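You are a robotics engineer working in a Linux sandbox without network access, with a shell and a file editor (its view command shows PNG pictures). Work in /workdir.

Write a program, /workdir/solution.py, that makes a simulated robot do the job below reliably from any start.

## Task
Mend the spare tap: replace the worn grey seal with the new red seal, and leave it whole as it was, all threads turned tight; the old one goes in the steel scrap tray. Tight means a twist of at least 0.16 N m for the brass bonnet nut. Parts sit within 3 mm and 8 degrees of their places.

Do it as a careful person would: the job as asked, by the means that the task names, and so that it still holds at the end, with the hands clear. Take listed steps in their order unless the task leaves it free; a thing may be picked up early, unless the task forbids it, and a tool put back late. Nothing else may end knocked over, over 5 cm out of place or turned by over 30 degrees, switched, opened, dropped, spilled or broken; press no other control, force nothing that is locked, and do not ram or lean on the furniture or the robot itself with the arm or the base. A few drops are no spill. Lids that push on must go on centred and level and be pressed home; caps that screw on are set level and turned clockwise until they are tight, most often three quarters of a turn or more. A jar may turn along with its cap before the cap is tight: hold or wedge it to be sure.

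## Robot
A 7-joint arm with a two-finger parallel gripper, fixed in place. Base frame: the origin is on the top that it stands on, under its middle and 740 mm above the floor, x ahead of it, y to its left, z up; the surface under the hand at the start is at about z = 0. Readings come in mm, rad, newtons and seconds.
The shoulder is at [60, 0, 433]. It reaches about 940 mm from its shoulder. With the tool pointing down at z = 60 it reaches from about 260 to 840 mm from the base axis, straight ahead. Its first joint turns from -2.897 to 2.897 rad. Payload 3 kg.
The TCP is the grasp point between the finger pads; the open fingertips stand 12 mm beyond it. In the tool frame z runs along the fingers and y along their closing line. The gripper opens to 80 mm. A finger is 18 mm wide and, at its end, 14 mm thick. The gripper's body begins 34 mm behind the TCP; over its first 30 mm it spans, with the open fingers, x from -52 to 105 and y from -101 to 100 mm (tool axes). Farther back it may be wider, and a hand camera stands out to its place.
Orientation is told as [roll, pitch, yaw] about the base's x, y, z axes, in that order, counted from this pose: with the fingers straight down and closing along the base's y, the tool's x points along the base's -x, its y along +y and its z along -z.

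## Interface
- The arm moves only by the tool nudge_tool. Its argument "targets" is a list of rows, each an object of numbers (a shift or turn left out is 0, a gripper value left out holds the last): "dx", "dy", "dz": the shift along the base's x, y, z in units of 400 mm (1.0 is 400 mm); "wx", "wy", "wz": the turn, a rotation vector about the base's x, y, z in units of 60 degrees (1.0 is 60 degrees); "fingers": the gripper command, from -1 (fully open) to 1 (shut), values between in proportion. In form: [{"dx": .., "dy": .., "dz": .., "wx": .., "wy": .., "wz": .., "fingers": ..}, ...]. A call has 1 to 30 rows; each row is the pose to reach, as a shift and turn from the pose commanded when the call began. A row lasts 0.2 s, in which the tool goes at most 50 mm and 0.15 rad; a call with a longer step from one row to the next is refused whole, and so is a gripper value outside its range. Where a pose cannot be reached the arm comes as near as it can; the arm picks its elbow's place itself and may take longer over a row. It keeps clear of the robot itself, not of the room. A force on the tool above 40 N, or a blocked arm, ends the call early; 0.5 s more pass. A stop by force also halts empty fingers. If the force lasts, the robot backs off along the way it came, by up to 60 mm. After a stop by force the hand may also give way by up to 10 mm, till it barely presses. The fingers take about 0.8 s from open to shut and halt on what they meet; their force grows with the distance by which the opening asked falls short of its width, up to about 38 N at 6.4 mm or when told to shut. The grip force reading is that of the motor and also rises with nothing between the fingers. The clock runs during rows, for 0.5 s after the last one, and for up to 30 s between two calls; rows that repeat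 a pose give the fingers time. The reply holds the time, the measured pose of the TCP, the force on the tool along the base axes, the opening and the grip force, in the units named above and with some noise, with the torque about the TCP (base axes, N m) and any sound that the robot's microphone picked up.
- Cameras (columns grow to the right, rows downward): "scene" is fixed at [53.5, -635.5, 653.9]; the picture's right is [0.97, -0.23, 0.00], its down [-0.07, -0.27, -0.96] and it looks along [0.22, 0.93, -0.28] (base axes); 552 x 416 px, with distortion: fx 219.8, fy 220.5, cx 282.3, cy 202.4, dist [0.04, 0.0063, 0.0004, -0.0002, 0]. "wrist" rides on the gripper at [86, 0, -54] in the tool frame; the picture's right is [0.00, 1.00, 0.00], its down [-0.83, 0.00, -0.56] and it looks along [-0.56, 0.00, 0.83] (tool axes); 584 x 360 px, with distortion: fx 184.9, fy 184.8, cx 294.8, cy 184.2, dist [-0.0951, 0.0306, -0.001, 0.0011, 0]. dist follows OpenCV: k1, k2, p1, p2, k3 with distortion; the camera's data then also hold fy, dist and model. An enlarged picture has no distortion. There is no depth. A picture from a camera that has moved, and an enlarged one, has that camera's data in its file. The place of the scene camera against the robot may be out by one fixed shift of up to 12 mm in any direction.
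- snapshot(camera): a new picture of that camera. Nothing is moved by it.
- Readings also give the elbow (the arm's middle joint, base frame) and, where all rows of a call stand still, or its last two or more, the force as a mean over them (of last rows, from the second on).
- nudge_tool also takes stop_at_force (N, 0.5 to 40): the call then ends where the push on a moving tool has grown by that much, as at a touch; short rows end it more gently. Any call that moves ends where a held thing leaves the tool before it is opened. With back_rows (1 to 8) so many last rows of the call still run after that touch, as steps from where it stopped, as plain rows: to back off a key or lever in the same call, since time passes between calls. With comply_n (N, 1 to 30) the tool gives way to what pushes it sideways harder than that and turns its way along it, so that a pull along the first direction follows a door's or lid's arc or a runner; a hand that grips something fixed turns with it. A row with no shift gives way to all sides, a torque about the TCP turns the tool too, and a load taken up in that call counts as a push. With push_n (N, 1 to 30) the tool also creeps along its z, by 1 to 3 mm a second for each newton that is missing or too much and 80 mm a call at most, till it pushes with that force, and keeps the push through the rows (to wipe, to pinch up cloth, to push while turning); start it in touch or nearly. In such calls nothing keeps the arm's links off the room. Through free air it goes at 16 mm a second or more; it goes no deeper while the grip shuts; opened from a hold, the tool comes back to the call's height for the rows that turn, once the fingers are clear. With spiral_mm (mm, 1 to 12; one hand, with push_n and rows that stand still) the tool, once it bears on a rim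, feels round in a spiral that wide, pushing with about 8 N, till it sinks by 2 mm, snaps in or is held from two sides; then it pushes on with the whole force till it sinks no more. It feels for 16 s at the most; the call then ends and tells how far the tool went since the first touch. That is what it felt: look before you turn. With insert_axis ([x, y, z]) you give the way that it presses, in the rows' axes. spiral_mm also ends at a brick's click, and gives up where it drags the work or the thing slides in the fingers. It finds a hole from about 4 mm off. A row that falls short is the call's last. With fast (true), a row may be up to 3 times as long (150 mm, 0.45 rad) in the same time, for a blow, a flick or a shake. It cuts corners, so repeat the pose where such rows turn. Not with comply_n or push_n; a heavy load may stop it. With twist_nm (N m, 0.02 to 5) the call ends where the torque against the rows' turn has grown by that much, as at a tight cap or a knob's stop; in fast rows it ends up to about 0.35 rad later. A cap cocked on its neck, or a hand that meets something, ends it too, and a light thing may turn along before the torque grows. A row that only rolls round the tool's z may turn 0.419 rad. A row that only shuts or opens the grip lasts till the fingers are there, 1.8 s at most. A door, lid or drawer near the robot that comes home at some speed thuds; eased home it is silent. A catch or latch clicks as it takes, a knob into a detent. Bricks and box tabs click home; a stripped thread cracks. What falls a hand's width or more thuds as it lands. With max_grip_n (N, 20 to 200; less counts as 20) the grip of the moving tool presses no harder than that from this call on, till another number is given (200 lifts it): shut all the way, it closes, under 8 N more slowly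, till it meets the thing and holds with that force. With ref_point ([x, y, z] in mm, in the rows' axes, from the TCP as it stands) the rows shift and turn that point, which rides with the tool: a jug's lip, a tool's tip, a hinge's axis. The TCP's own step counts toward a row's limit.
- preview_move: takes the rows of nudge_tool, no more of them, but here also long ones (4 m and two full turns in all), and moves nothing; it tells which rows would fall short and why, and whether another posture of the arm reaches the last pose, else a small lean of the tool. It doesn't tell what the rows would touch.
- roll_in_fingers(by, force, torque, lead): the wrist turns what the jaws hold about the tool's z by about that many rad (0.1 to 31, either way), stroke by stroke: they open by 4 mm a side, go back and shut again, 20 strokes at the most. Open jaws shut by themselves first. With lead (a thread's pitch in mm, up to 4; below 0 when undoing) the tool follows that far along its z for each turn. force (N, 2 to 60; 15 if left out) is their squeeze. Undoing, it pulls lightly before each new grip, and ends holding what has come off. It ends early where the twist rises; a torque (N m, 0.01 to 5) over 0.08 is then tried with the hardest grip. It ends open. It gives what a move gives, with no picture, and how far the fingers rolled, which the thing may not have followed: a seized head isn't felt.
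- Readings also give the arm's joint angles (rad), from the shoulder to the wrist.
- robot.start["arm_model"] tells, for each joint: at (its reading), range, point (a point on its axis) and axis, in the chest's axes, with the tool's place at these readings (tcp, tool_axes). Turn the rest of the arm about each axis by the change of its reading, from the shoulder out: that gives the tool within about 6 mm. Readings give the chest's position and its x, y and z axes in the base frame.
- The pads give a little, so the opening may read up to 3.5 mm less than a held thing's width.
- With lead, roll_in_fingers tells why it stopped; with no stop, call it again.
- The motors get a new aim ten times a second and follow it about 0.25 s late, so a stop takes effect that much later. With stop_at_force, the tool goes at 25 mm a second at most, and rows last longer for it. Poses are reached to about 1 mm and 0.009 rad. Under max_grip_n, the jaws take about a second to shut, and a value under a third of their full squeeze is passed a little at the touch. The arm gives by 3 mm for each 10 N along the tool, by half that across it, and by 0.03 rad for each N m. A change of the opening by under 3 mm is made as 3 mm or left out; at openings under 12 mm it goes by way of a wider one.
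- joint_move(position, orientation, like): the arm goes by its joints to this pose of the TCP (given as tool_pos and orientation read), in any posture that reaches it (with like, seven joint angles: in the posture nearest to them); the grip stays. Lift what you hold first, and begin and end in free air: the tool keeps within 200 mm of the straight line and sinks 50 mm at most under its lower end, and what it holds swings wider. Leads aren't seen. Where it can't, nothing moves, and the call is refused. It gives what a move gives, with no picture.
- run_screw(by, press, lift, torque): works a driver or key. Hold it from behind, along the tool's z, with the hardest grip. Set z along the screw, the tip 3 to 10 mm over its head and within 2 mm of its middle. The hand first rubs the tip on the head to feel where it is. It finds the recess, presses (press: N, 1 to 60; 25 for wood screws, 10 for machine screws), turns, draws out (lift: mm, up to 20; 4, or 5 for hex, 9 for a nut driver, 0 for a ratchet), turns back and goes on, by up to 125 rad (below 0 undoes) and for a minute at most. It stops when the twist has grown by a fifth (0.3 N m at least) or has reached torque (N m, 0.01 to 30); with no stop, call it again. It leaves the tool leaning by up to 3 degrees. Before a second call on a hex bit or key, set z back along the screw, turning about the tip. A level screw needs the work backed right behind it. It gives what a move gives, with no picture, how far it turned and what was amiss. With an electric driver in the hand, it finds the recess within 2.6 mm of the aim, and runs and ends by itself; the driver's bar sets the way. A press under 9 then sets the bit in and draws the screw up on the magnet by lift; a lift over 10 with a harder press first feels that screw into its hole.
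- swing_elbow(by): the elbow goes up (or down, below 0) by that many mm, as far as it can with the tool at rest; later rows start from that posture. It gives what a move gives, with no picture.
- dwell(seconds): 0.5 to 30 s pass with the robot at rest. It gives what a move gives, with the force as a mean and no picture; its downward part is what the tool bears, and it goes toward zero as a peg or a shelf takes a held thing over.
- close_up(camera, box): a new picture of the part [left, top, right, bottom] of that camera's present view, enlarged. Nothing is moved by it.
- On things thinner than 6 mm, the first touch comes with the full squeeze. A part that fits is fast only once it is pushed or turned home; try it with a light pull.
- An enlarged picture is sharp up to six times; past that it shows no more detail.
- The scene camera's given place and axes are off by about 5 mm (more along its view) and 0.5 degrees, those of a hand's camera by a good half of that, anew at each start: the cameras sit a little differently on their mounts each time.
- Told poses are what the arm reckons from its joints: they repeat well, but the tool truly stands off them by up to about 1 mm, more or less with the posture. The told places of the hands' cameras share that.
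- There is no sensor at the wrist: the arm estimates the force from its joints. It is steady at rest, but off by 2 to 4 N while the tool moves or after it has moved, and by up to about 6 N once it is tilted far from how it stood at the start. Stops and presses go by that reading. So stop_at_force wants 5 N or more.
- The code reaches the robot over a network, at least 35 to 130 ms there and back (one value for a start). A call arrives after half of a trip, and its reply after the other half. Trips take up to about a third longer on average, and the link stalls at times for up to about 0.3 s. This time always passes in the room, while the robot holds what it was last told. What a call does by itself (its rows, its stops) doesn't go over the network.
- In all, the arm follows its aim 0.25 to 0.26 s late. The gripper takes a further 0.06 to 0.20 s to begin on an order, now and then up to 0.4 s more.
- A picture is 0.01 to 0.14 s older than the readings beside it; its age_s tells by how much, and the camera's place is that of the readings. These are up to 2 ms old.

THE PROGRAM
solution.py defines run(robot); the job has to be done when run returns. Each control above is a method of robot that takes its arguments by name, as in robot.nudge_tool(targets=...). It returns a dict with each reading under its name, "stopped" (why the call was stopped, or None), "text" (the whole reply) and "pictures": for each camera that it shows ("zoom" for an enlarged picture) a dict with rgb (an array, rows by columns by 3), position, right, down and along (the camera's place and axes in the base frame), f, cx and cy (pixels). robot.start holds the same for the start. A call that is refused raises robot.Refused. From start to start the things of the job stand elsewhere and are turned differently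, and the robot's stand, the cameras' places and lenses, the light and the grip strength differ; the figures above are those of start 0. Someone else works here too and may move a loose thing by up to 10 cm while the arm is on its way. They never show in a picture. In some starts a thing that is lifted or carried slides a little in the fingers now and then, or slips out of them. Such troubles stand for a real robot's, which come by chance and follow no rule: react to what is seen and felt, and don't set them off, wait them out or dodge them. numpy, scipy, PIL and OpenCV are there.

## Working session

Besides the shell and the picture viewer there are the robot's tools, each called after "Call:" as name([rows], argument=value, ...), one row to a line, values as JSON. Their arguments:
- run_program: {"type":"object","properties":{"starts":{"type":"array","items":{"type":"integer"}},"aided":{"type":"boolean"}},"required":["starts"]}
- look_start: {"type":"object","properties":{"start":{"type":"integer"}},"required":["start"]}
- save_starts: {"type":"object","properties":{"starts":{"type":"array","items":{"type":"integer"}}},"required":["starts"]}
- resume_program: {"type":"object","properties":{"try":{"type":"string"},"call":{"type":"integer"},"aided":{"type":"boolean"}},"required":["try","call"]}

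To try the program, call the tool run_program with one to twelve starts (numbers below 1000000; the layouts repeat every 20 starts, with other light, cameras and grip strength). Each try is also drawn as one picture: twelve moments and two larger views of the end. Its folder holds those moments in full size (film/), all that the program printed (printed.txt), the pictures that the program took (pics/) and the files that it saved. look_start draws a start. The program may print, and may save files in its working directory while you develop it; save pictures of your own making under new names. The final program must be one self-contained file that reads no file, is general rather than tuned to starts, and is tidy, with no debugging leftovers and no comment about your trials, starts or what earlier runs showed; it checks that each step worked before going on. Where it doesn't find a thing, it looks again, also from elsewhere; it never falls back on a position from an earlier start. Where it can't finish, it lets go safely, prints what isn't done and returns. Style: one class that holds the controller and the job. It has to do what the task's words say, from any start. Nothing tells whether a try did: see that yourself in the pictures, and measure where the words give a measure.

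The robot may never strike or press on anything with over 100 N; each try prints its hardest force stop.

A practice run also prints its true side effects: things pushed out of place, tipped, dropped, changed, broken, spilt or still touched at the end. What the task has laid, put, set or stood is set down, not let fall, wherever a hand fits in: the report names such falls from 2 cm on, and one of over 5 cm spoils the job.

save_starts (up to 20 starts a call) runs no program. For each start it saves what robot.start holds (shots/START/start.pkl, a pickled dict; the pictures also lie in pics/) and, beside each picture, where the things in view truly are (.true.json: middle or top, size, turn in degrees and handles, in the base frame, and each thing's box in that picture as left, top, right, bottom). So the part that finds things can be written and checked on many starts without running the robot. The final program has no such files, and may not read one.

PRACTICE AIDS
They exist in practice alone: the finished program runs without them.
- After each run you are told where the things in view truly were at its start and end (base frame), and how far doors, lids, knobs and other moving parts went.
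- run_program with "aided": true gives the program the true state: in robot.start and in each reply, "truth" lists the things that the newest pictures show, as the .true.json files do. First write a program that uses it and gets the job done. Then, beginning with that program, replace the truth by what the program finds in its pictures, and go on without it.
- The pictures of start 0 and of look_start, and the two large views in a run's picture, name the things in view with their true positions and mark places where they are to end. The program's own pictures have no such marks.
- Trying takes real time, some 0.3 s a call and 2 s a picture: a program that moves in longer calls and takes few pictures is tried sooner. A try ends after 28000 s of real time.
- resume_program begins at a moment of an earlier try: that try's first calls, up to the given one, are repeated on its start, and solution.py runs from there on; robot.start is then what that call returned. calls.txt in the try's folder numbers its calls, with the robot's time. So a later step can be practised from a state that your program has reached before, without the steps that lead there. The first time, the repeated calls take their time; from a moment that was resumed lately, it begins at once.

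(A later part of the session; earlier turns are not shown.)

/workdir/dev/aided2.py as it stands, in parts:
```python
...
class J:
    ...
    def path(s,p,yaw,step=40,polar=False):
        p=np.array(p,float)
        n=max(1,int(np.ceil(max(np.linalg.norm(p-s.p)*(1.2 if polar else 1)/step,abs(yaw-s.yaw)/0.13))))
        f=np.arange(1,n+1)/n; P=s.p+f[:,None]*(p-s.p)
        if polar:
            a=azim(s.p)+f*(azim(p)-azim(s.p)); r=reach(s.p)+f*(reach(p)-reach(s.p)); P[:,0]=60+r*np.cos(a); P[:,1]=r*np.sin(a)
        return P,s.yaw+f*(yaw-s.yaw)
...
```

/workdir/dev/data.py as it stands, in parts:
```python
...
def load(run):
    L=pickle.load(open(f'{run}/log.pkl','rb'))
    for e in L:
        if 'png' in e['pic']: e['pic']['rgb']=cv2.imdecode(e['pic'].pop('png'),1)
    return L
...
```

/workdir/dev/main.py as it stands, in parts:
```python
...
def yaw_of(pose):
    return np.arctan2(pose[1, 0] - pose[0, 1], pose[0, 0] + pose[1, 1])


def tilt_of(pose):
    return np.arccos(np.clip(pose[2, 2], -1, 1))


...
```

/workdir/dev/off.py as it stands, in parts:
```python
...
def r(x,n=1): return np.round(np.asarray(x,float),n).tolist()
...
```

Call:
run_program(starts=[130,132,135,136,141,142,143,144,145,146], aided=true)

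```text
start 130: the program ran to its end; ended at 708 s after 343 calls; force stops 0; side effects: none; picture: runs/050_start130/film.png
truly, at the start (base frame, mm): new red seal middle [212.0, -372.0, 5.0], turned 148.0 degrees; black tap handle middle [126.0, -430.0, 163.0], turned -160.0 degrees; black shroud middle [115.0, -400.0, 109.0], turned -160.0 degrees; scrap top [80.0, -261.0, 4.0], turned -19.0 degrees
truly, at the end (base frame, mm): black tap handle middle [126.0, -429.0, 165.0], turned -160.0 degrees; black shroud middle [115.0, -400.0, 109.0], turned -160.0 degrees; worn grey seal middle [79.0, -258.0, 9.0], turned -140.0 degrees; scrap top [80.0, -261.0, 4.0], turned -19.0 degrees; steel scrap tray middle [80.0, -261.0, 11.0], turned -19.0 degrees; leaflet middle [413.0, -203.0, 133.0], turned -78.0 degrees
EVENT #158 335s ('the new seal is not where it was') hand [214.0, -372.0, 45.0] w 36.0 <- put_on/fetch/pick/reach_for/measure
EVENT recognise new seal [243.0, -282.0, 4.0] 1.0 ([243.0, -283.0, 4.0], 'yaw', -92, 'tilt', 0) ([243.0, -283.0, 5.0], 151.0, 0)
The tap is mended.
cpu 8

start 132: the program ran to its end; ended at 667 s after 340 calls; force stops 0; side effects: none; picture: runs/050_start132/film.png
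truly, at the start (base frame, mm): new red seal middle [594.0, 205.0, 5.0], turned 140.0 degrees; black tap handle middle [492.0, 102.0, 163.0], turned 155.0 degrees; black shroud middle [506.0, 131.0, 109.0], turned 155.0 degrees; scrap top [682.0, 322.0, 4.0], turned -135.0 degrees
truly, at the end (base frame, mm): black tap handle middle [492.0, 102.0, 165.0], turned 155.0 degrees; black shroud middle [506.0, 131.0, 109.0], turned 155.0 degrees; worn grey seal middle [684.0, 321.0, 9.0], turned 158.0 degrees; scrap top [683.0, 322.0, 4.0], turned -135.0 degrees; leaflet middle [799.0, -1.0, 133.0], turned -138.0 degrees; steel scrap tray middle [683.0, 322.0, 11.0], turned -135.0 degrees
The tap is mended.
cpu 8

start 135: the program ran to its end; ended at 749 s after 388 calls; force stops 0; side effects: none; picture: runs/050_start135/film.png
truly, at the start (base frame, mm): new red seal middle [165.0, 584.0, 5.0], turned -57.0 degrees; black tap handle middle [126.0, 470.0, 163.0], turned -160.0 degrees; black shroud middle [115.0, 500.0, 109.0], turned -160.0 degrees; scrap top [105.0, 760.0, 4.0], turned -90.0 degrees
truly, at the end (base frame, mm): black tap handle middle [126.0, 471.0, 165.0], turned -160.0 degrees; black shroud middle [115.0, 500.0, 109.0], turned -159.0 degrees; worn grey seal middle [106.0, 760.0, 9.0], turned -166.0 degrees; scrap top [105.0, 760.0, 4.0], turned -90.0 degrees; steel scrap tray middle [105.0, 760.0, 11.0], turned -90.0 degrees; leaflet middle [433.0, 688.0, 133.0], turned -97.0 degrees
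EVENT #66 104s ('the shroud clings to a finger') hand [-28.0, 419.0, 70.0] w 74.8 <- take_off/move_aside/set_down/park/release
The tap is mended.
cpu 8

start 136: the program ran to its end; ended at 673 s after 327 calls; force stops 0; side effects: none; picture: runs/050_start136/film.png
truly, at the start (base frame, mm): new red seal middle [329.0, 532.0, 5.0], turned -102.0 degrees; black tap handle middle [280.0, 385.0, 163.0], turned 155.0 degrees; black shroud middle [293.0, 414.0, 109.0], turned 155.0 degrees; scrap top [470.0, 605.0, 4.0], turned -135.0 degrees; leaflet middle [483.0, 196.0, 133.0], turned -152.0 degrees
truly, at the end (base frame, mm): black tap handle middle [279.0, 386.0, 165.0], turned 151.0 degrees; black shroud middle [293.0, 414.0, 109.0], turned 155.0 degrees; worn grey seal middle [473.0, 602.0, 9.0], turned 150.0 degrees; scrap top [470.0, 605.0, 4.0], turned -135.0 degrees; leaflet middle [483.0, 196.0, 133.0], turned -152.0 degrees; steel scrap tray middle [470.0, 605.0, 11.0], turned -135.0 degrees
The tap is mended.
cpu 8

start 141: the program ran to its end; ended at 683 s after 397 calls; force stops 0; side effects: none; picture: runs/050_start141/film.png
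truly, at the start (base frame, mm): new red seal middle [598.0, 388.0, 5.0], turned 68.0 degrees; black tap handle middle [492.0, 244.0, 163.0], turned 155.0 degrees; black shroud middle [506.0, 272.0, 109.0], turned 155.0 degrees; scrap top [682.0, 463.0, 4.0], turned -135.0 degrees
truly, at the end (base frame, mm): new red seal middle [506.0, 273.0, 98.0], turned 148.0 degrees; blue tap cartridge middle [329.0, 186.0, 13.0], turned -56.0 degrees; black tap handle middle [295.0, 306.0, 12.0], turned 121.0 degrees; brass bonnet nut middle [425.0, -33.0, 31.0], turned 156.0 degrees; black shroud middle [424.0, 444.0, 41.0], turned 155.0 degrees; worn grey seal middle [684.0, 464.0, 9.0], turned 138.0 degrees; scrap top [682.0, 463.0, 4.0], turned -135.0 degrees
EVENT #156 331s ('the new seal is not where it was') hand [599.0, 389.0, 45.0] w 36.3 <- put_on/fetch/pick/reach_for/measure
EVENT recognise new seal [623.0, 313.0, 4.0] 0.99 ([621.0, 314.0, 4.0], 'yaw', -90, 'tilt', 0) ([622.0, 313.0, 5.0], 63.0, 0)
EVENT #215 422s ('the cartridge slipped') hand [334.0, 190.0, 134.0] w 0.0 <- put_on/travel/go/slide
EVENT recognise cartridge [304.0, 143.0, 15.0] 0.96 ([293.0, 136.0, 10.0], 'yaw', -104, 'tilt', 90) ([292.0, 134.0, 13.0], -59.0, 90)
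EVENT recognise cartridge [199.0, 349.0, 15.0] 0.92 ([199.0, 345.0, 14.0], 'yaw', -67, 'tilt', 90) ([200.0, 344.0, 13.0], -22.0, 90)
EVENT recognise cartridge [351.0, 164.0, 15.0] 1.0 ([347.0, 160.0, 11.0], 'yaw', -105, 'tilt', 90) ([347.0, 158.0, 13.0], -61.0, 90)
EVENT recognise cartridge [332.0, 191.0, 15.0] 0.96 ([329.0, 188.0, 14.0], 'yaw', -100, 'tilt', 90) ([329.0, 187.0, 13.0], -56.0, 90)
EVENT recognise cartridge [200.0, 351.0, 15.0] 0.98 ([199.0, 347.0, 12.0], 'yaw', -112, 'tilt', 90) ([200.0, 347.0, 13.0], -23.0, 90)
EVENT recognise cartridge [350.0, 163.0, 15.0] 0.99 ([346.0, 160.0, 14.0], 'yaw', -104, 'tilt', 90) ([346.0, 158.0, 13.0], -60.0, 90)
EVENT recognise cartridge [332.0, 191.0, 15.0] 0.98 ([330.0, 189.0, 11.0], 'yaw', -100, 'tilt', 90) ([330.0, 187.0, 13.0], -56.0, 90)
EVENT recognise cartridge [333.0, 192.0, 15.0] 1.0 ([330.0, 188.0, 11.0], 'yaw', -100, 'tilt', 90) ([330.0, 187.0, 13.0], -56.0, 90)
EVENT recognise cartridge [332.0, 191.0, 15.0] 1.0 ([330.0, 189.0, 10.0], 'yaw', -100, 'tilt', 90) ([329.0, 186.0, 13.0], -56.0, 90)
Stopped: the cartridge could not be stood up. 
cpu 28

start 142: the program ran to its end; ended at 666 s after 327 calls; force stops 0; side effects: none; picture: runs/050_start142/film.png
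truly, at the start (base frame, mm): new red seal middle [95.0, -299.0, 5.0], turned 30.0 degrees; black tap handle middle [322.0, -285.0, 163.0], turned -115.0 degrees; black shroud middle [293.0, -272.0, 109.0], turned -115.0 degrees; scrap top [177.0, -176.0, 4.0], turned -91.0 degrees; steel scrap tray middle [177.0, -176.0, 11.0], turned -91.0 degrees
truly, at the end (base frame, mm): black tap handle middle [322.0, -286.0, 165.0], turned -116.0 degrees; black shroud middle [293.0, -272.0, 109.0], turned -115.0 degrees; worn grey seal middle [181.0, -175.0, 9.0], turned 179.0 degrees; scrap top [177.0, -176.0, 4.0], turned -91.0 degrees; steel scrap tray middle [177.0, -176.0, 11.0], turned -91.0 degrees; leaflet middle [377.0, 0.0, 133.0], turned -48.0 degrees
The tap is mended.
cpu 8

start 143: the program ran to its end; ended at 687 s after 327 calls; force stops 0; side effects: none; picture: runs/050_start143/film.png
truly, at the start (base frame, mm): new red seal middle [187.0, -259.0, 5.0], turned 55.0 degrees; black tap handle middle [176.0, -480.0, 163.0], turned -160.0 degrees; black shroud middle [165.0, -450.0, 109.0], turned -160.0 degrees; scrap top [43.0, -341.0, 4.0], turned -96.0 degrees; leaflet middle [475.0, -370.0, 133.0], turned -98.0 degrees
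truly, at the end (base frame, mm): black tap handle middle [176.0, -479.0, 165.0], turned -160.0 degrees; black shroud middle [165.0, -450.0, 109.0], turned -160.0 degrees; worn grey seal middle [38.0, -340.0, 9.0], turned -174.0 degrees; scrap top [43.0, -341.0, 4.0], turned -96.0 degrees; steel scrap tray middle [43.0, -341.0, 11.0], turned -96.0 degrees; leaflet middle [475.0, -370.0, 133.0], turned -98.0 degrees
The tap is mended.
cpu 7

start 144: the program ran to its end; ended at 727 s after 330 calls; force stops 0; side effects: none; picture: runs/050_start144/film.png
truly, at the start (base frame, mm): new red seal middle [47.0, -458.0, 5.0], turned -63.0 degrees; black tap handle middle [176.0, -530.0, 163.0], turned -160.0 degrees; black shroud middle [165.0, -500.0, 109.0], turned -160.0 degrees; scrap top [43.0, -337.0, 4.0], turned 101.0 degrees
truly, at the end (base frame, mm): black tap handle middle [174.0, -530.0, 165.0], turned -163.0 degrees; black shroud middle [165.0, -500.0, 109.0], turned -160.0 degrees; steel scrap tray middle [43.0, -337.0, 11.0], turned 101.0 degrees; leaflet middle [459.0, -299.0, 133.0], turned -82.0 degrees
The tap is mended.
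cpu 8

start 145: the program ran to its end; ended at 405 s after 234 calls; force stops 0; side effects: none; picture: runs/050_start145/film.png
truly, at the start (base frame, mm): new red seal middle [242.0, -183.0, 5.0], turned 176.0 degrees; black tap handle middle [428.0, -321.0, 163.0], turned -115.0 degrees; black shroud middle [400.0, -308.0, 109.0], turned -115.0 degrees; scrap top [309.0, -376.0, 4.0], turned -88.0 degrees; leaflet middle [407.0, 25.0, 133.0], turned -40.0 degrees
truly, at the end (base frame, mm): new red seal middle [368.0, -159.0, 14.0], turned 100.0 degrees; blue tap cartridge middle [435.0, -445.0, 33.0], turned -29.0 degrees; black tap handle middle [409.0, -534.0, 12.0], turned -115.0 degrees; brass bonnet nut middle [262.0, -505.0, 31.0], turned -114.0 degrees; black shroud middle [186.0, -326.0, 41.0], turned -115.0 degrees; worn grey seal middle [308.0, -375.0, 9.0], turned -69.0 degrees; scrap top [309.0, -376.0, 4.0], turned -88.0 degrees; steel scrap tray middle [309.0, -376.0, 11.0], turned -88.0 degrees; leaflet middle [407.0, 25.0, 133.0], turned -40.0 degrees
EVENT #155 322s ('the new seal is not where it was') hand [242.0, -184.0, 45.0] w 36.0 <- put_on/fetch/pick/reach_for/measure
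EVENT recognise new seal [188.0, -177.0, 4.0] 1.0 ([188.0, -179.0, 4.0], 'yaw', -91, 'tilt', 0) ([188.0, -179.0, 5.0], 171.0, 0)
EVENT #197 382s ('the hand was held up on its way') hand [392.0, -305.0, 146.0] w 25.2 <- put_on/travel/jump/turn_to/go
EVENT #203 385s ('the hand was held up on its way') hand [398.0, -309.0, 144.0] w 25.2 <- put_on/travel/go
EVENT #209 388s ('the hand was held up on its way') hand [397.0, -308.0, 143.0] w 25.2 <- put_on/travel/go
EVENT #216 392s ('the hand was held up on its way') hand [398.0, -307.0, 141.0] w 25.2 <- put_on/travel/go
EVENT #222 396s ('the hand was held up on its way') hand [398.0, -307.0, 140.0] w 25.2 <- put_on/travel/go
EVENT #228 399s ('the hand was held up on its way') hand [398.0, -308.0, 139.0] w 25.2 <- put_on/travel/go
Stopped: the new seal could not be handled. 
cpu 7

start 146: the program ran to its end; ended at 677 s after 332 calls; force stops 0; side effects: none; picture: runs/050_start146/film.png
truly, at the start (base frame, mm): new red seal middle [166.0, 703.0, 5.0], turned 70.0 degrees; black tap handle middle [276.0, 420.0, 163.0], turned -160.0 degrees; black shroud middle [265.0, 450.0, 109.0], turned -160.0 degrees; scrap top [249.0, 609.0, 4.0], turned 163.0 degrees
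truly, at the end (base frame, mm): black tap handle middle [276.0, 420.0, 165.0], turned -160.0 degrees; black shroud middle [265.0, 450.0, 109.0], turned -160.0 degrees; worn grey seal middle [248.0, 610.0, 9.0], turned -168.0 degrees; scrap top [249.0, 609.0, 4.0], turned 163.0 degrees; steel scrap tray middle [249.0, 609.0, 11.0], turned 163.0 degrees; leaflet middle [533.0, 454.0, 133.0], turned -76.0 degrees
The tap is mended.
cpu 7
```

```bash
cd /workdir; grep -v "^   fit" runs/050_start145/trace.txt | sed -n '/^#18[0-9] /,/^#203 /p' | cut -c1-290 | tail -22; grep "^#17[0-9] " runs/050_start145/trace.txt | cut -c1-160|tail -6; ./p - <<'E'
import sys; sys.path.insert(0,'/workdir/dev')
from off import *
L=pickle.load(open('/workdir/runs/050_start145/log.pkl','rb'))
for e in L:
    if 150<e['call']<205 and e.get('fits'): print(e['call'],e['tag'][-25:],e['q'],r(np.degrees(Rotation.from_matrix((inv(e['hand'])@e['fits'][-1][1])[:3,:3]).as_euler('ZYX'))),round(e['fits'][-1][2],2), e['state']['heading'])
E
```

```text
#180 366 put_on/fetch/pick/reach_for/slide [187.8, -179.1, 16.3] F [0.2, -1.4, -0.1] w 36.0 0.1 q [-0.65, 2.07, -2.12]
#181 367 put_on/fetch/pick/close_on/fingers [188.0, -178.1, 16.5] F [0.0, -1.4, 0.0] w 25.0 3.5 q [-0.65, 2.07, -2.12]
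#182 368 put_on/fetch/pick/back_off/slide [188.9, -179.2, 30.7] F [-1.4, 0.9, -1.5] w 25.2 4.4 q [-0.68, 2.03, -2.1]
#184 369 put_on/travel/back_off/slide [189.8, -181.0, 49.3] F [-0.5, 1.4, -0.4] w 25.2 3.8 q [-0.73, 1.96, -2.07]
#186 371 put_on/travel/jump [190.0, -181.2, 49.0] F [0.0, 0.6, -0.1] w 25.2 3.6 q [-0.38, 1.98, -2.31] out of reach, approached as far as the arm can: row 1
#187 372 put_on/travel/jump/turn_to/slide [189.8, -182.1, 49.1] F [0.3, 0.2, -0.3] w 25.2 3.6 q [-0.38, 1.98, -2.31]
#188 372 put_on/travel/jump/turn_to/go/slide [189.4, -181.4, 49.7] F [0.4, 0.0, 0.0] w 25.2 4.4 q [-0.41, 2.1, -2.42]
#189 375 put_on/travel/go/slide [192.7, -186.1, 148.3] F [-0.1, -0.8, -0.8] w 25.2 3.8 q [0.9, 2.13, -2.74]
#191 376 put_on/travel/jump [192.5, -185.5, 147.8] F [-0.2, -0.4, -1.2] w 25.2 4.1 q [0.9, 2.13, -2.74] out of reach, approached as far as the arm can: row 1
#192 378 put_on/travel/jump/turn_to/slide [288.7, -257.2, 147.0] F [-0.2, 0.2, -0.5] w 25.2 3.9 q [0.84, 2.24, -2.79]
#193 378 put_on/travel/jump/turn_to/go/slide [288.0, -257.8, 146.6] F [-0.7, 0.2, 0.0] w 25.2 4.0 q [0.8, 2.19, -2.7]
#195 380 put_on/travel/jump [288.6, -257.7, 147.1] F [-0.6, 1.3, 1.5] w 25.2 4.8 q [0.68, 2.33, -2.83] out of reach, approached as far as the arm can: row 1
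#196 381 put_on/travel/jump/turn_to/slide [389.6, -303.9, 146.3] F [0.3, 1.0, -2.2] w 25.2 3.7 q [0.24, 2.85, -3.19] out of reach, approached as far as the arm can: row 5 (row 5: joint 5, 6 at its end (1 is at the shoulder); short by 12.0 mm and 0.017 rad)
#197 382 put_on/travel/jump/turn_to/go/slide [392.2, -305.0, 146.4] F [0.8, 1.0, -1.1] w 25.2 4.4 q [0.25, 2.85, -3.19] out of reach, approached as far as the arm can: row 1 (row 1: joint 5, 6 at its end (1 is at the shoulder); short by 8.0 mm and 0.017 rad)
EVENT #197 382s ('the hand was held up on its way') hand [392.0, -305.0, 146.0] w 25.2 <- put_on/travel/jump/turn_to/go
Trying again: the hand was held up on its way.
#200 383 put_on/travel/jump [392.1, -304.9, 146.3] F [1.0, 1.0, -1.0] w 25.2 4.0 q [0.25, 2.85, -3.19] out of reach, approached as far as the arm can: row 1
#201 384 put_on/travel/jump/turn_to/slide [398.3, -308.8, 145.2] F [-1.1, 0.6, -1.0] w 25.2 3.9 q [0.25, 2.85, -3.18]
#202 384 put_on/travel/jump/turn_to/go/slide [398.3, -308.9, 145.3] F [-1.2, 0.4, -0.9] w 25.2 4.1 q [0.25, 2.85, -3.18]
#203 385 put_on/travel/go/slide [397.6, -308.6, 144.5] F [-1.2, -0.5, -0.6] w 25.2 4.3 q [0.26, 2.85, -3.18] out of reach, approached as far as the arm can: row 1 (row 1: joint 5, 6 at its end (1 is at the shoulder); short by 1.0 mm and 0.052 rad)
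#173 354 put_on/fetch/pick/reach_for/travel/jump [195.4, -189.1, 140.2] F [-1.4, -1.5, 0.5] w 36.0 0.1 q [0.03, -0.02, -0.8]
#174 357 put_on/fetch/pick/reach_for/travel/go/slide [195.1, -189.2, 139.9] F [0.6, -0.4, 1.4] w 36.0 0.0 q [-1.2, 1.44, -1.77]
#175 360 put_on/fetch/pick/reach_for/travel/go/slide [189.6, -181.2, 45.1] F [-0.3, 0.7, -0.7] w 36.0 0.0 q [-0.72, 1.97, -2.09]
#177 361 put_on/fetch/pick/reach_for/go/slide [190.0, -181.3, 44.7] F [0.2, 0.1, -0.6] w 36.0 0.0 q [-0.72, 1.97, -2.09]
#178 364 put_on/fetch/pick/reach_for/lower/slide [187.9, -179.2, 15.5] F [0.0, -1.0, 1.6] w 36.0 0.0 q [-0.65, 2.07, -2.13]
#179 366 put_on/fetch/pick/reach_for/lower/slide [187.9, -179.4, 15.5] F [0.2, -0.5, 0.9] w 36.0 0.0 q [-0.65, 2.07, -2.13] stopped in row 5: the force on the t
155 ch/pick/reach_for/measure [-0.805, 0.648, 0.026, 2.925, 0.047, -0.433, 0.511] [76.6, -0.1, 0.2] 0.0 -0.438878012323116
176 ch/pick/reach_for/measure [0.398, 0.876, -0.721, 2.786, 1.972, 0.665, -2.087] [6.6, -3.4, -4.6] 0.99 -0.438878012323116
183 n/fetch/pick/look_in_hand [0.379, 0.927, -0.681, 2.756, 2.026, 0.682, -2.103] [7.2, -1.0, -4.2] 0.99 -0.438878012323116
198 recover/in_hand [-0.918, 0.672, 0.25, 1.918, 2.848, -0.576, -3.19] [9.6, -1.2, -4.2] 0.99 -0.438878012323116
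204 recover/in_hand [-0.925, 0.682, 0.255, 1.901, 2.852, -0.571, -3.183] [9.6, -1.4, -4.2] 1.0 -0.438878012323116
```

```bash
cd /workdir; ./p - <<'E'
import sys; sys.path.insert(0,'/workdir/dev')
from off import *
L=pickle.load(open('/workdir/runs/050_start141/log.pkl','rb'))
print(r(L[-1]['state']['tap'][:2,3]),np.degrees(yaw_of(L[-1]['state']['tap'])),{k:r(v[:2,3],0) for k,v in L[-1]['state']['places'].items()})
for e in L:
    if e['call']>215 and e['tag'].endswith('look_in_hand'):
        g=e['state']['grip']; h=e['hand']; print(e['call'],'hand',r(h[:3,3],0),'yaw',round(np.degrees(yaw_of(h))),'pitch',round(np.degrees(tilt_of(h))),'axis in hand',r(g[:3,2],2),'axis world',r((h@g)[:3,2],2),e['q'][6])
E
grep "tumble/lower\|tumble/release" runs/050_start141/trace.txt | cut -c1-150 | head -12
```

```text
[505.1, 272.6] -114.70836277372807 {'handle': [321.0, 322.0], 'shroud': [424.0, 445.0], 'nut': [425.0, -32.0], 'old seal': [684.0, 465.0], 'new seal': [505.0, 273.0], 'cartridge': [356.0, 207.0]}
236 hand [296.0, 138.0, 31.0] yaw 32 pitch 0 axis in hand [-1.0, 0.0, -0.02] axis world [-0.85, -0.52, -0.02] 0.442
259 hand [201.0, 349.0, 31.0] yaw 69 pitch 0 axis in hand [-1.0, -0.0, -0.0] axis world [-0.35, -0.94, -0.0] 0.024
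280 hand [351.0, 162.0, 31.0] yaw 29 pitch 0 axis in hand [-1.0, -0.0, -0.02] axis world [-0.87, -0.49, -0.01] 0.007
300 hand [332.0, 190.0, 31.0] yaw 35 pitch 0 axis in hand [-1.0, 0.0, -0.0] axis world [-0.82, -0.58, -0.0] 0.016
321 hand [200.0, 352.0, 31.0] yaw 68 pitch 0 axis in hand [-1.0, -0.0, -0.0] axis world [-0.38, -0.93, -0.0] 0.028
342 hand [350.0, 162.0, 31.0] yaw 31 pitch 0 axis in hand [-1.0, 0.0, -0.0] axis world [-0.86, -0.5, 0.0] -0.009
362 hand [334.0, 192.0, 30.0] yaw 35 pitch 0 axis in hand [-1.0, 0.0, -0.02] axis world [-0.82, -0.57, -0.02] 0.017
382 hand [334.0, 191.0, 30.0] yaw 35 pitch 0 axis in hand [-1.0, 0.0, -0.0] axis world [-0.82, -0.57, 0.0] 0.014
#244 470 put_on/fetch/set_down/tumble/lower/slide [200.6, 352.9, 33.4] F [-0.4, -0.7, 0.3] w 26.1 33.6 q [0.01, -0.05, 0.04]
#245 471 put_on/fetch/set_down/tumble/lower/slide [200.3, 352.9, 29.9] F [-0.3, 0.2, 1.2] w 26.1 34.6 q [0.01, -0.06, 0.04]
#246 473 put_on/fetch/set_down/tumble/release/fingers [200.3, 352.9, 30.0] F [-0.2, 0.1, 1.7] w 49.2 0.1 q [0.01, -0.06, 0.04]
#247 474 put_on/fetch/set_down/tumble/release/back_off/slide [203.4, 358.7, 63.5] F [-0.8, 0.4, -1.9] w 49.2 0.1 q [0.01, -0.02, 0.01]
#265 500 put_on/fetch/set_down/tumble/lower/slide [349.5, 162.5, 22.3] F [-1.0, 0.7, 0.3] w 26.4 34.0 q [-0.0, -0.01, 0.0]
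#266 502 put_on/fetch/set_down/tumble/lower/slide [350.2, 163.0, 18.4] F [-1.4, 0.1, -0.9] w 26.4 34.1 q [-0.0, -0.01, 0.0]
#267 503 put_on/fetch/set_down/tumble/release/fingers [350.1, 162.9, 18.3] F [-1.5, 0.0, -0.6] w 49.5 0.0 q [-0.0, -0.01, 0.0]
#268 505 put_on/fetch/set_down/tumble/release/back_off/slide [351.4, 164.3, 63.3] F [-0.9, -0.5, -2.5] w 49.5 0.1 q [0.0, -0.01, 0.0]
#285 527 put_on/fetch/set_down/tumble/lower/slide [333.6, 191.4, 20.4] F [-0.8, -0.1, 0.4] w 26.7 33.7 q [-0.01, -0.02, 0.02]
#286 529 put_on/fetch/set_down/tumble/lower/slide [332.9, 191.1, 16.5] F [-0.9, 0.8, 0.7] w 26.7 34.2 q [-0.01, -0.02, 0.02]
#287 530 put_on/fetch/set_down/tumble/release/fingers [332.9, 191.1, 16.5] F [-0.9, 0.8, 1.1] w 49.5 0.0 q [-0.01, -0.02, 0.02]
#288 532 put_on/fetch/set_down/tumble/release/back_off/slide [333.2, 191.3, 62.4] F [-0.8, 0.7, -2.0] w 49.5 0.0 q [-0.0, -0.02, 0.02]
```

```bash
cd /workdir && ls dev && wc -l dev/main.py && grep -n "def " dev/main.py
```

```text
aided1.py
aided2.py
ba.py
build.sh
c_cartridge.pkl
c_handle.pkl
c_new_seal.pkl
c_nut.pkl
c_old_seal.pkl
c_rec.pkl
c_shroud.pkl
coll.py
data.py
debug.py
dims.py
dims2.py
dr.sh
e1.py
e10.py
e2.py
e3.py
e4.py
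e5.py
e6.py
e7.py
e8.py
e9.py
ed.py
ev.py
fit.py
fiterr.py
grid.py
lib.py
main.py
main_v1.py
mk.py
mk.sh
off.py
pushes.py
rs.sh
show.py
surv.pkl
surv.py
t1.py
t2.py
t3.py
t4.py
t5.py
t6.py
x1.py
x2.py
x3.py
x4.py
xd.py
xr.py
xr_.py
1515 dev/main.py
21:def frame(position=(0, 0, 0), yaw=0.0, pitch=0.0):
28:def twisted(pose, shift=(0, 0, 0), turn=(0, 0, 0), pivot=None):
37:def raised(pose, height):
41:def backed(hand, z):
46:def apply(pose, points):
50:def turn_between(first, second):
54:def yaw_of(pose):
58:def tilt_of(pose):
62:def wrap(angle):
66:def best_of(fits):
71:def circle(radius, z, count=48):
76:def lattice(xs, ys, zs):
80:def solid(colour, points):
86:def lathed(colour, *profile):
90:def block(colour, xs, ys, zs):
94:def part(seat, rest, grasp, waist, press, pieces, keyed=False, opening=None, squeeze=0):
154:    def __init__(self, robot):
168:    def read(self, reply):
176:    def moved(self, reply, goal):
192:    def nudge(self, poses, opening=None, **options):
201:    def slide(self, goal, step=30, turn=None, **options):
213:    def go(self, goal, **options):
221:    def rise(self, height):
224:    def back_off(self, z):
234:    def fingers(self, opening):
237:    def lower(self, goal, beyond=3.0):
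243:    def push(self, home, least):
257:    def ease_off(self):
265:    def roll(self, by, **options):
269:    def turn_to(self, goal, last_joint):
276:    def turn_back(self):
281:    def bearing(position):
287:    def at_bearing(azimuth, distance, z):
290:    def wrist_swing(self, position, heading):
294:    def posture(self, hand):
313:    def upright(self, position, heading):
323:    def jump(self, goal):
336:    def travel(self, goal, opening=None):
365:    def on_tap(self, name):
369:    def stands(self, name):
372:    def obstacles(self, without=()):
395:    def clearance(self, obstacles, hand, width, carried=None):
410:    def hands(self, position, headings, pitches=((0, 0),)):
421:    def roomiest(self, hands, width, without=(), carried=None):
436:    def openness(self, spot, obstacles):
440:    def free_spots(self):
454:    def viewpoint(self, spot):
456:        def hidden(hand):
470:    def view(self, picture, on_wrist=True):
481:    def moved_to(view, camera):
484:    def snapshot(self, camera="wrist"):
487:    def close_up(self, points):
498:    def scale_at(view, point):
503:    def project(view, points):
516:    def sample(image, pixels, outside=None):
523:    def likeness(view, colour):
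534:    def outline(self, view, pieces, pose, others):
564:    def edges(self, view, pieces, pose, others, reach):
580:    def shape(self, name):
588:    def fit(self, view, name, pose, freedom, reaches=(5, 3, 2, 1.2, 0.8, 0.8)):
622:    def close_up_of(self, name, pose, margin=8):
626:    def fit_on_tap(self, view, name, guess):
641:    def fit_on_table(self, view, name, guess):
655:    def wrong_way_round(self, view, name, pose):
663:        def darker(inner, outer):
671:    def measure(self, name):
681:    def rib_to_the_back(self, view, pose):
696:    def look_in_hand(self):
715:    def in_picture(self, view, points):
720:    def solids(self, without=()):
729:    def gripper_solids(view):
737:    def ground(centre, reach, z):
742:    def in_sight(self, view, grid, without=()):
753:    def find_leaflet(self, views):
769:        def cover(face):
781:        def agreement(face):
795:    def map_table(self, views):
811:    def table_margin(self, points):
815:    def from_above(self, views, grid, colour, operation, size, without):
825:    def spot_tray(self, views, centre, reach):
841:    def spot_colour(self, name, views, centre, reach):
853:    def floor_at(self, spot):
859:    def over_floor(self, name, pose):
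863:    def settled(self, name, pose):
871:    def ways_to_lie(name):
883:    def recognise(self, name, spot):
911:    def tap_evidence(self, view, spots):
917:        def read(colour, *offsets):
929:    def find_dots(self, view, centre, leeway):
951:    def calibrate(self, sightings):
956:        def misses(x):
974:    def look_round(self, centre, count):
984:    def find_tap(self):
1008:    def survey(self):
1015:        def sight_dots():
1046:    def search_grounds(self, spot):
1054:    def find_tray(self, spot):
1061:    def find_part(self, name, last):
1081:    def find_again(self, name, spot):
1091:    def heading_for(self, name):
1095:    def suits_tap(self, name, turn):
1100:    def grasp_pose(self, name, without=None):
1126:    def over(self, name, hand):
1131:    def make_room(self, name):
1144:    def sweep(self, name):
1177:    def reach_for(self, name):
1200:    def close_on(self, name):
1207:    def pick(self, name):
1223:    def lift_off(self, name):
1229:    def fetch(self, name):
1238:    def unscrew(self):
1250:    def tap_top(self):
1254:    def underside(self):
1258:    def carrying_to(self, position, heading, yaw=None):
1268:    def release(self):
1282:    def clings(self, name):
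1287:    def twist_free(self, name):
1295:    def park(self, name):
1312:    def tumble(self, name):
1338:    def set_down(self, name):
1341:    def move_aside(self, name):
1345:    def take_off(self, name):
1349:    def scrap(self, name):
1378:    def in_tray(self, name):
1381:    def put_on(self, name):
1414:    def press_seal_home(self):
1430:    def tighten(self):
1440:    def in_hand(self, name, shift):
1447:    def lower_by_feel(self):
1454:    def recover(self, name):
1473:    def attempt(self, step, name):
1483:    def withdraw(self):
1498:    def run(self):
1514:def run(robot):
```

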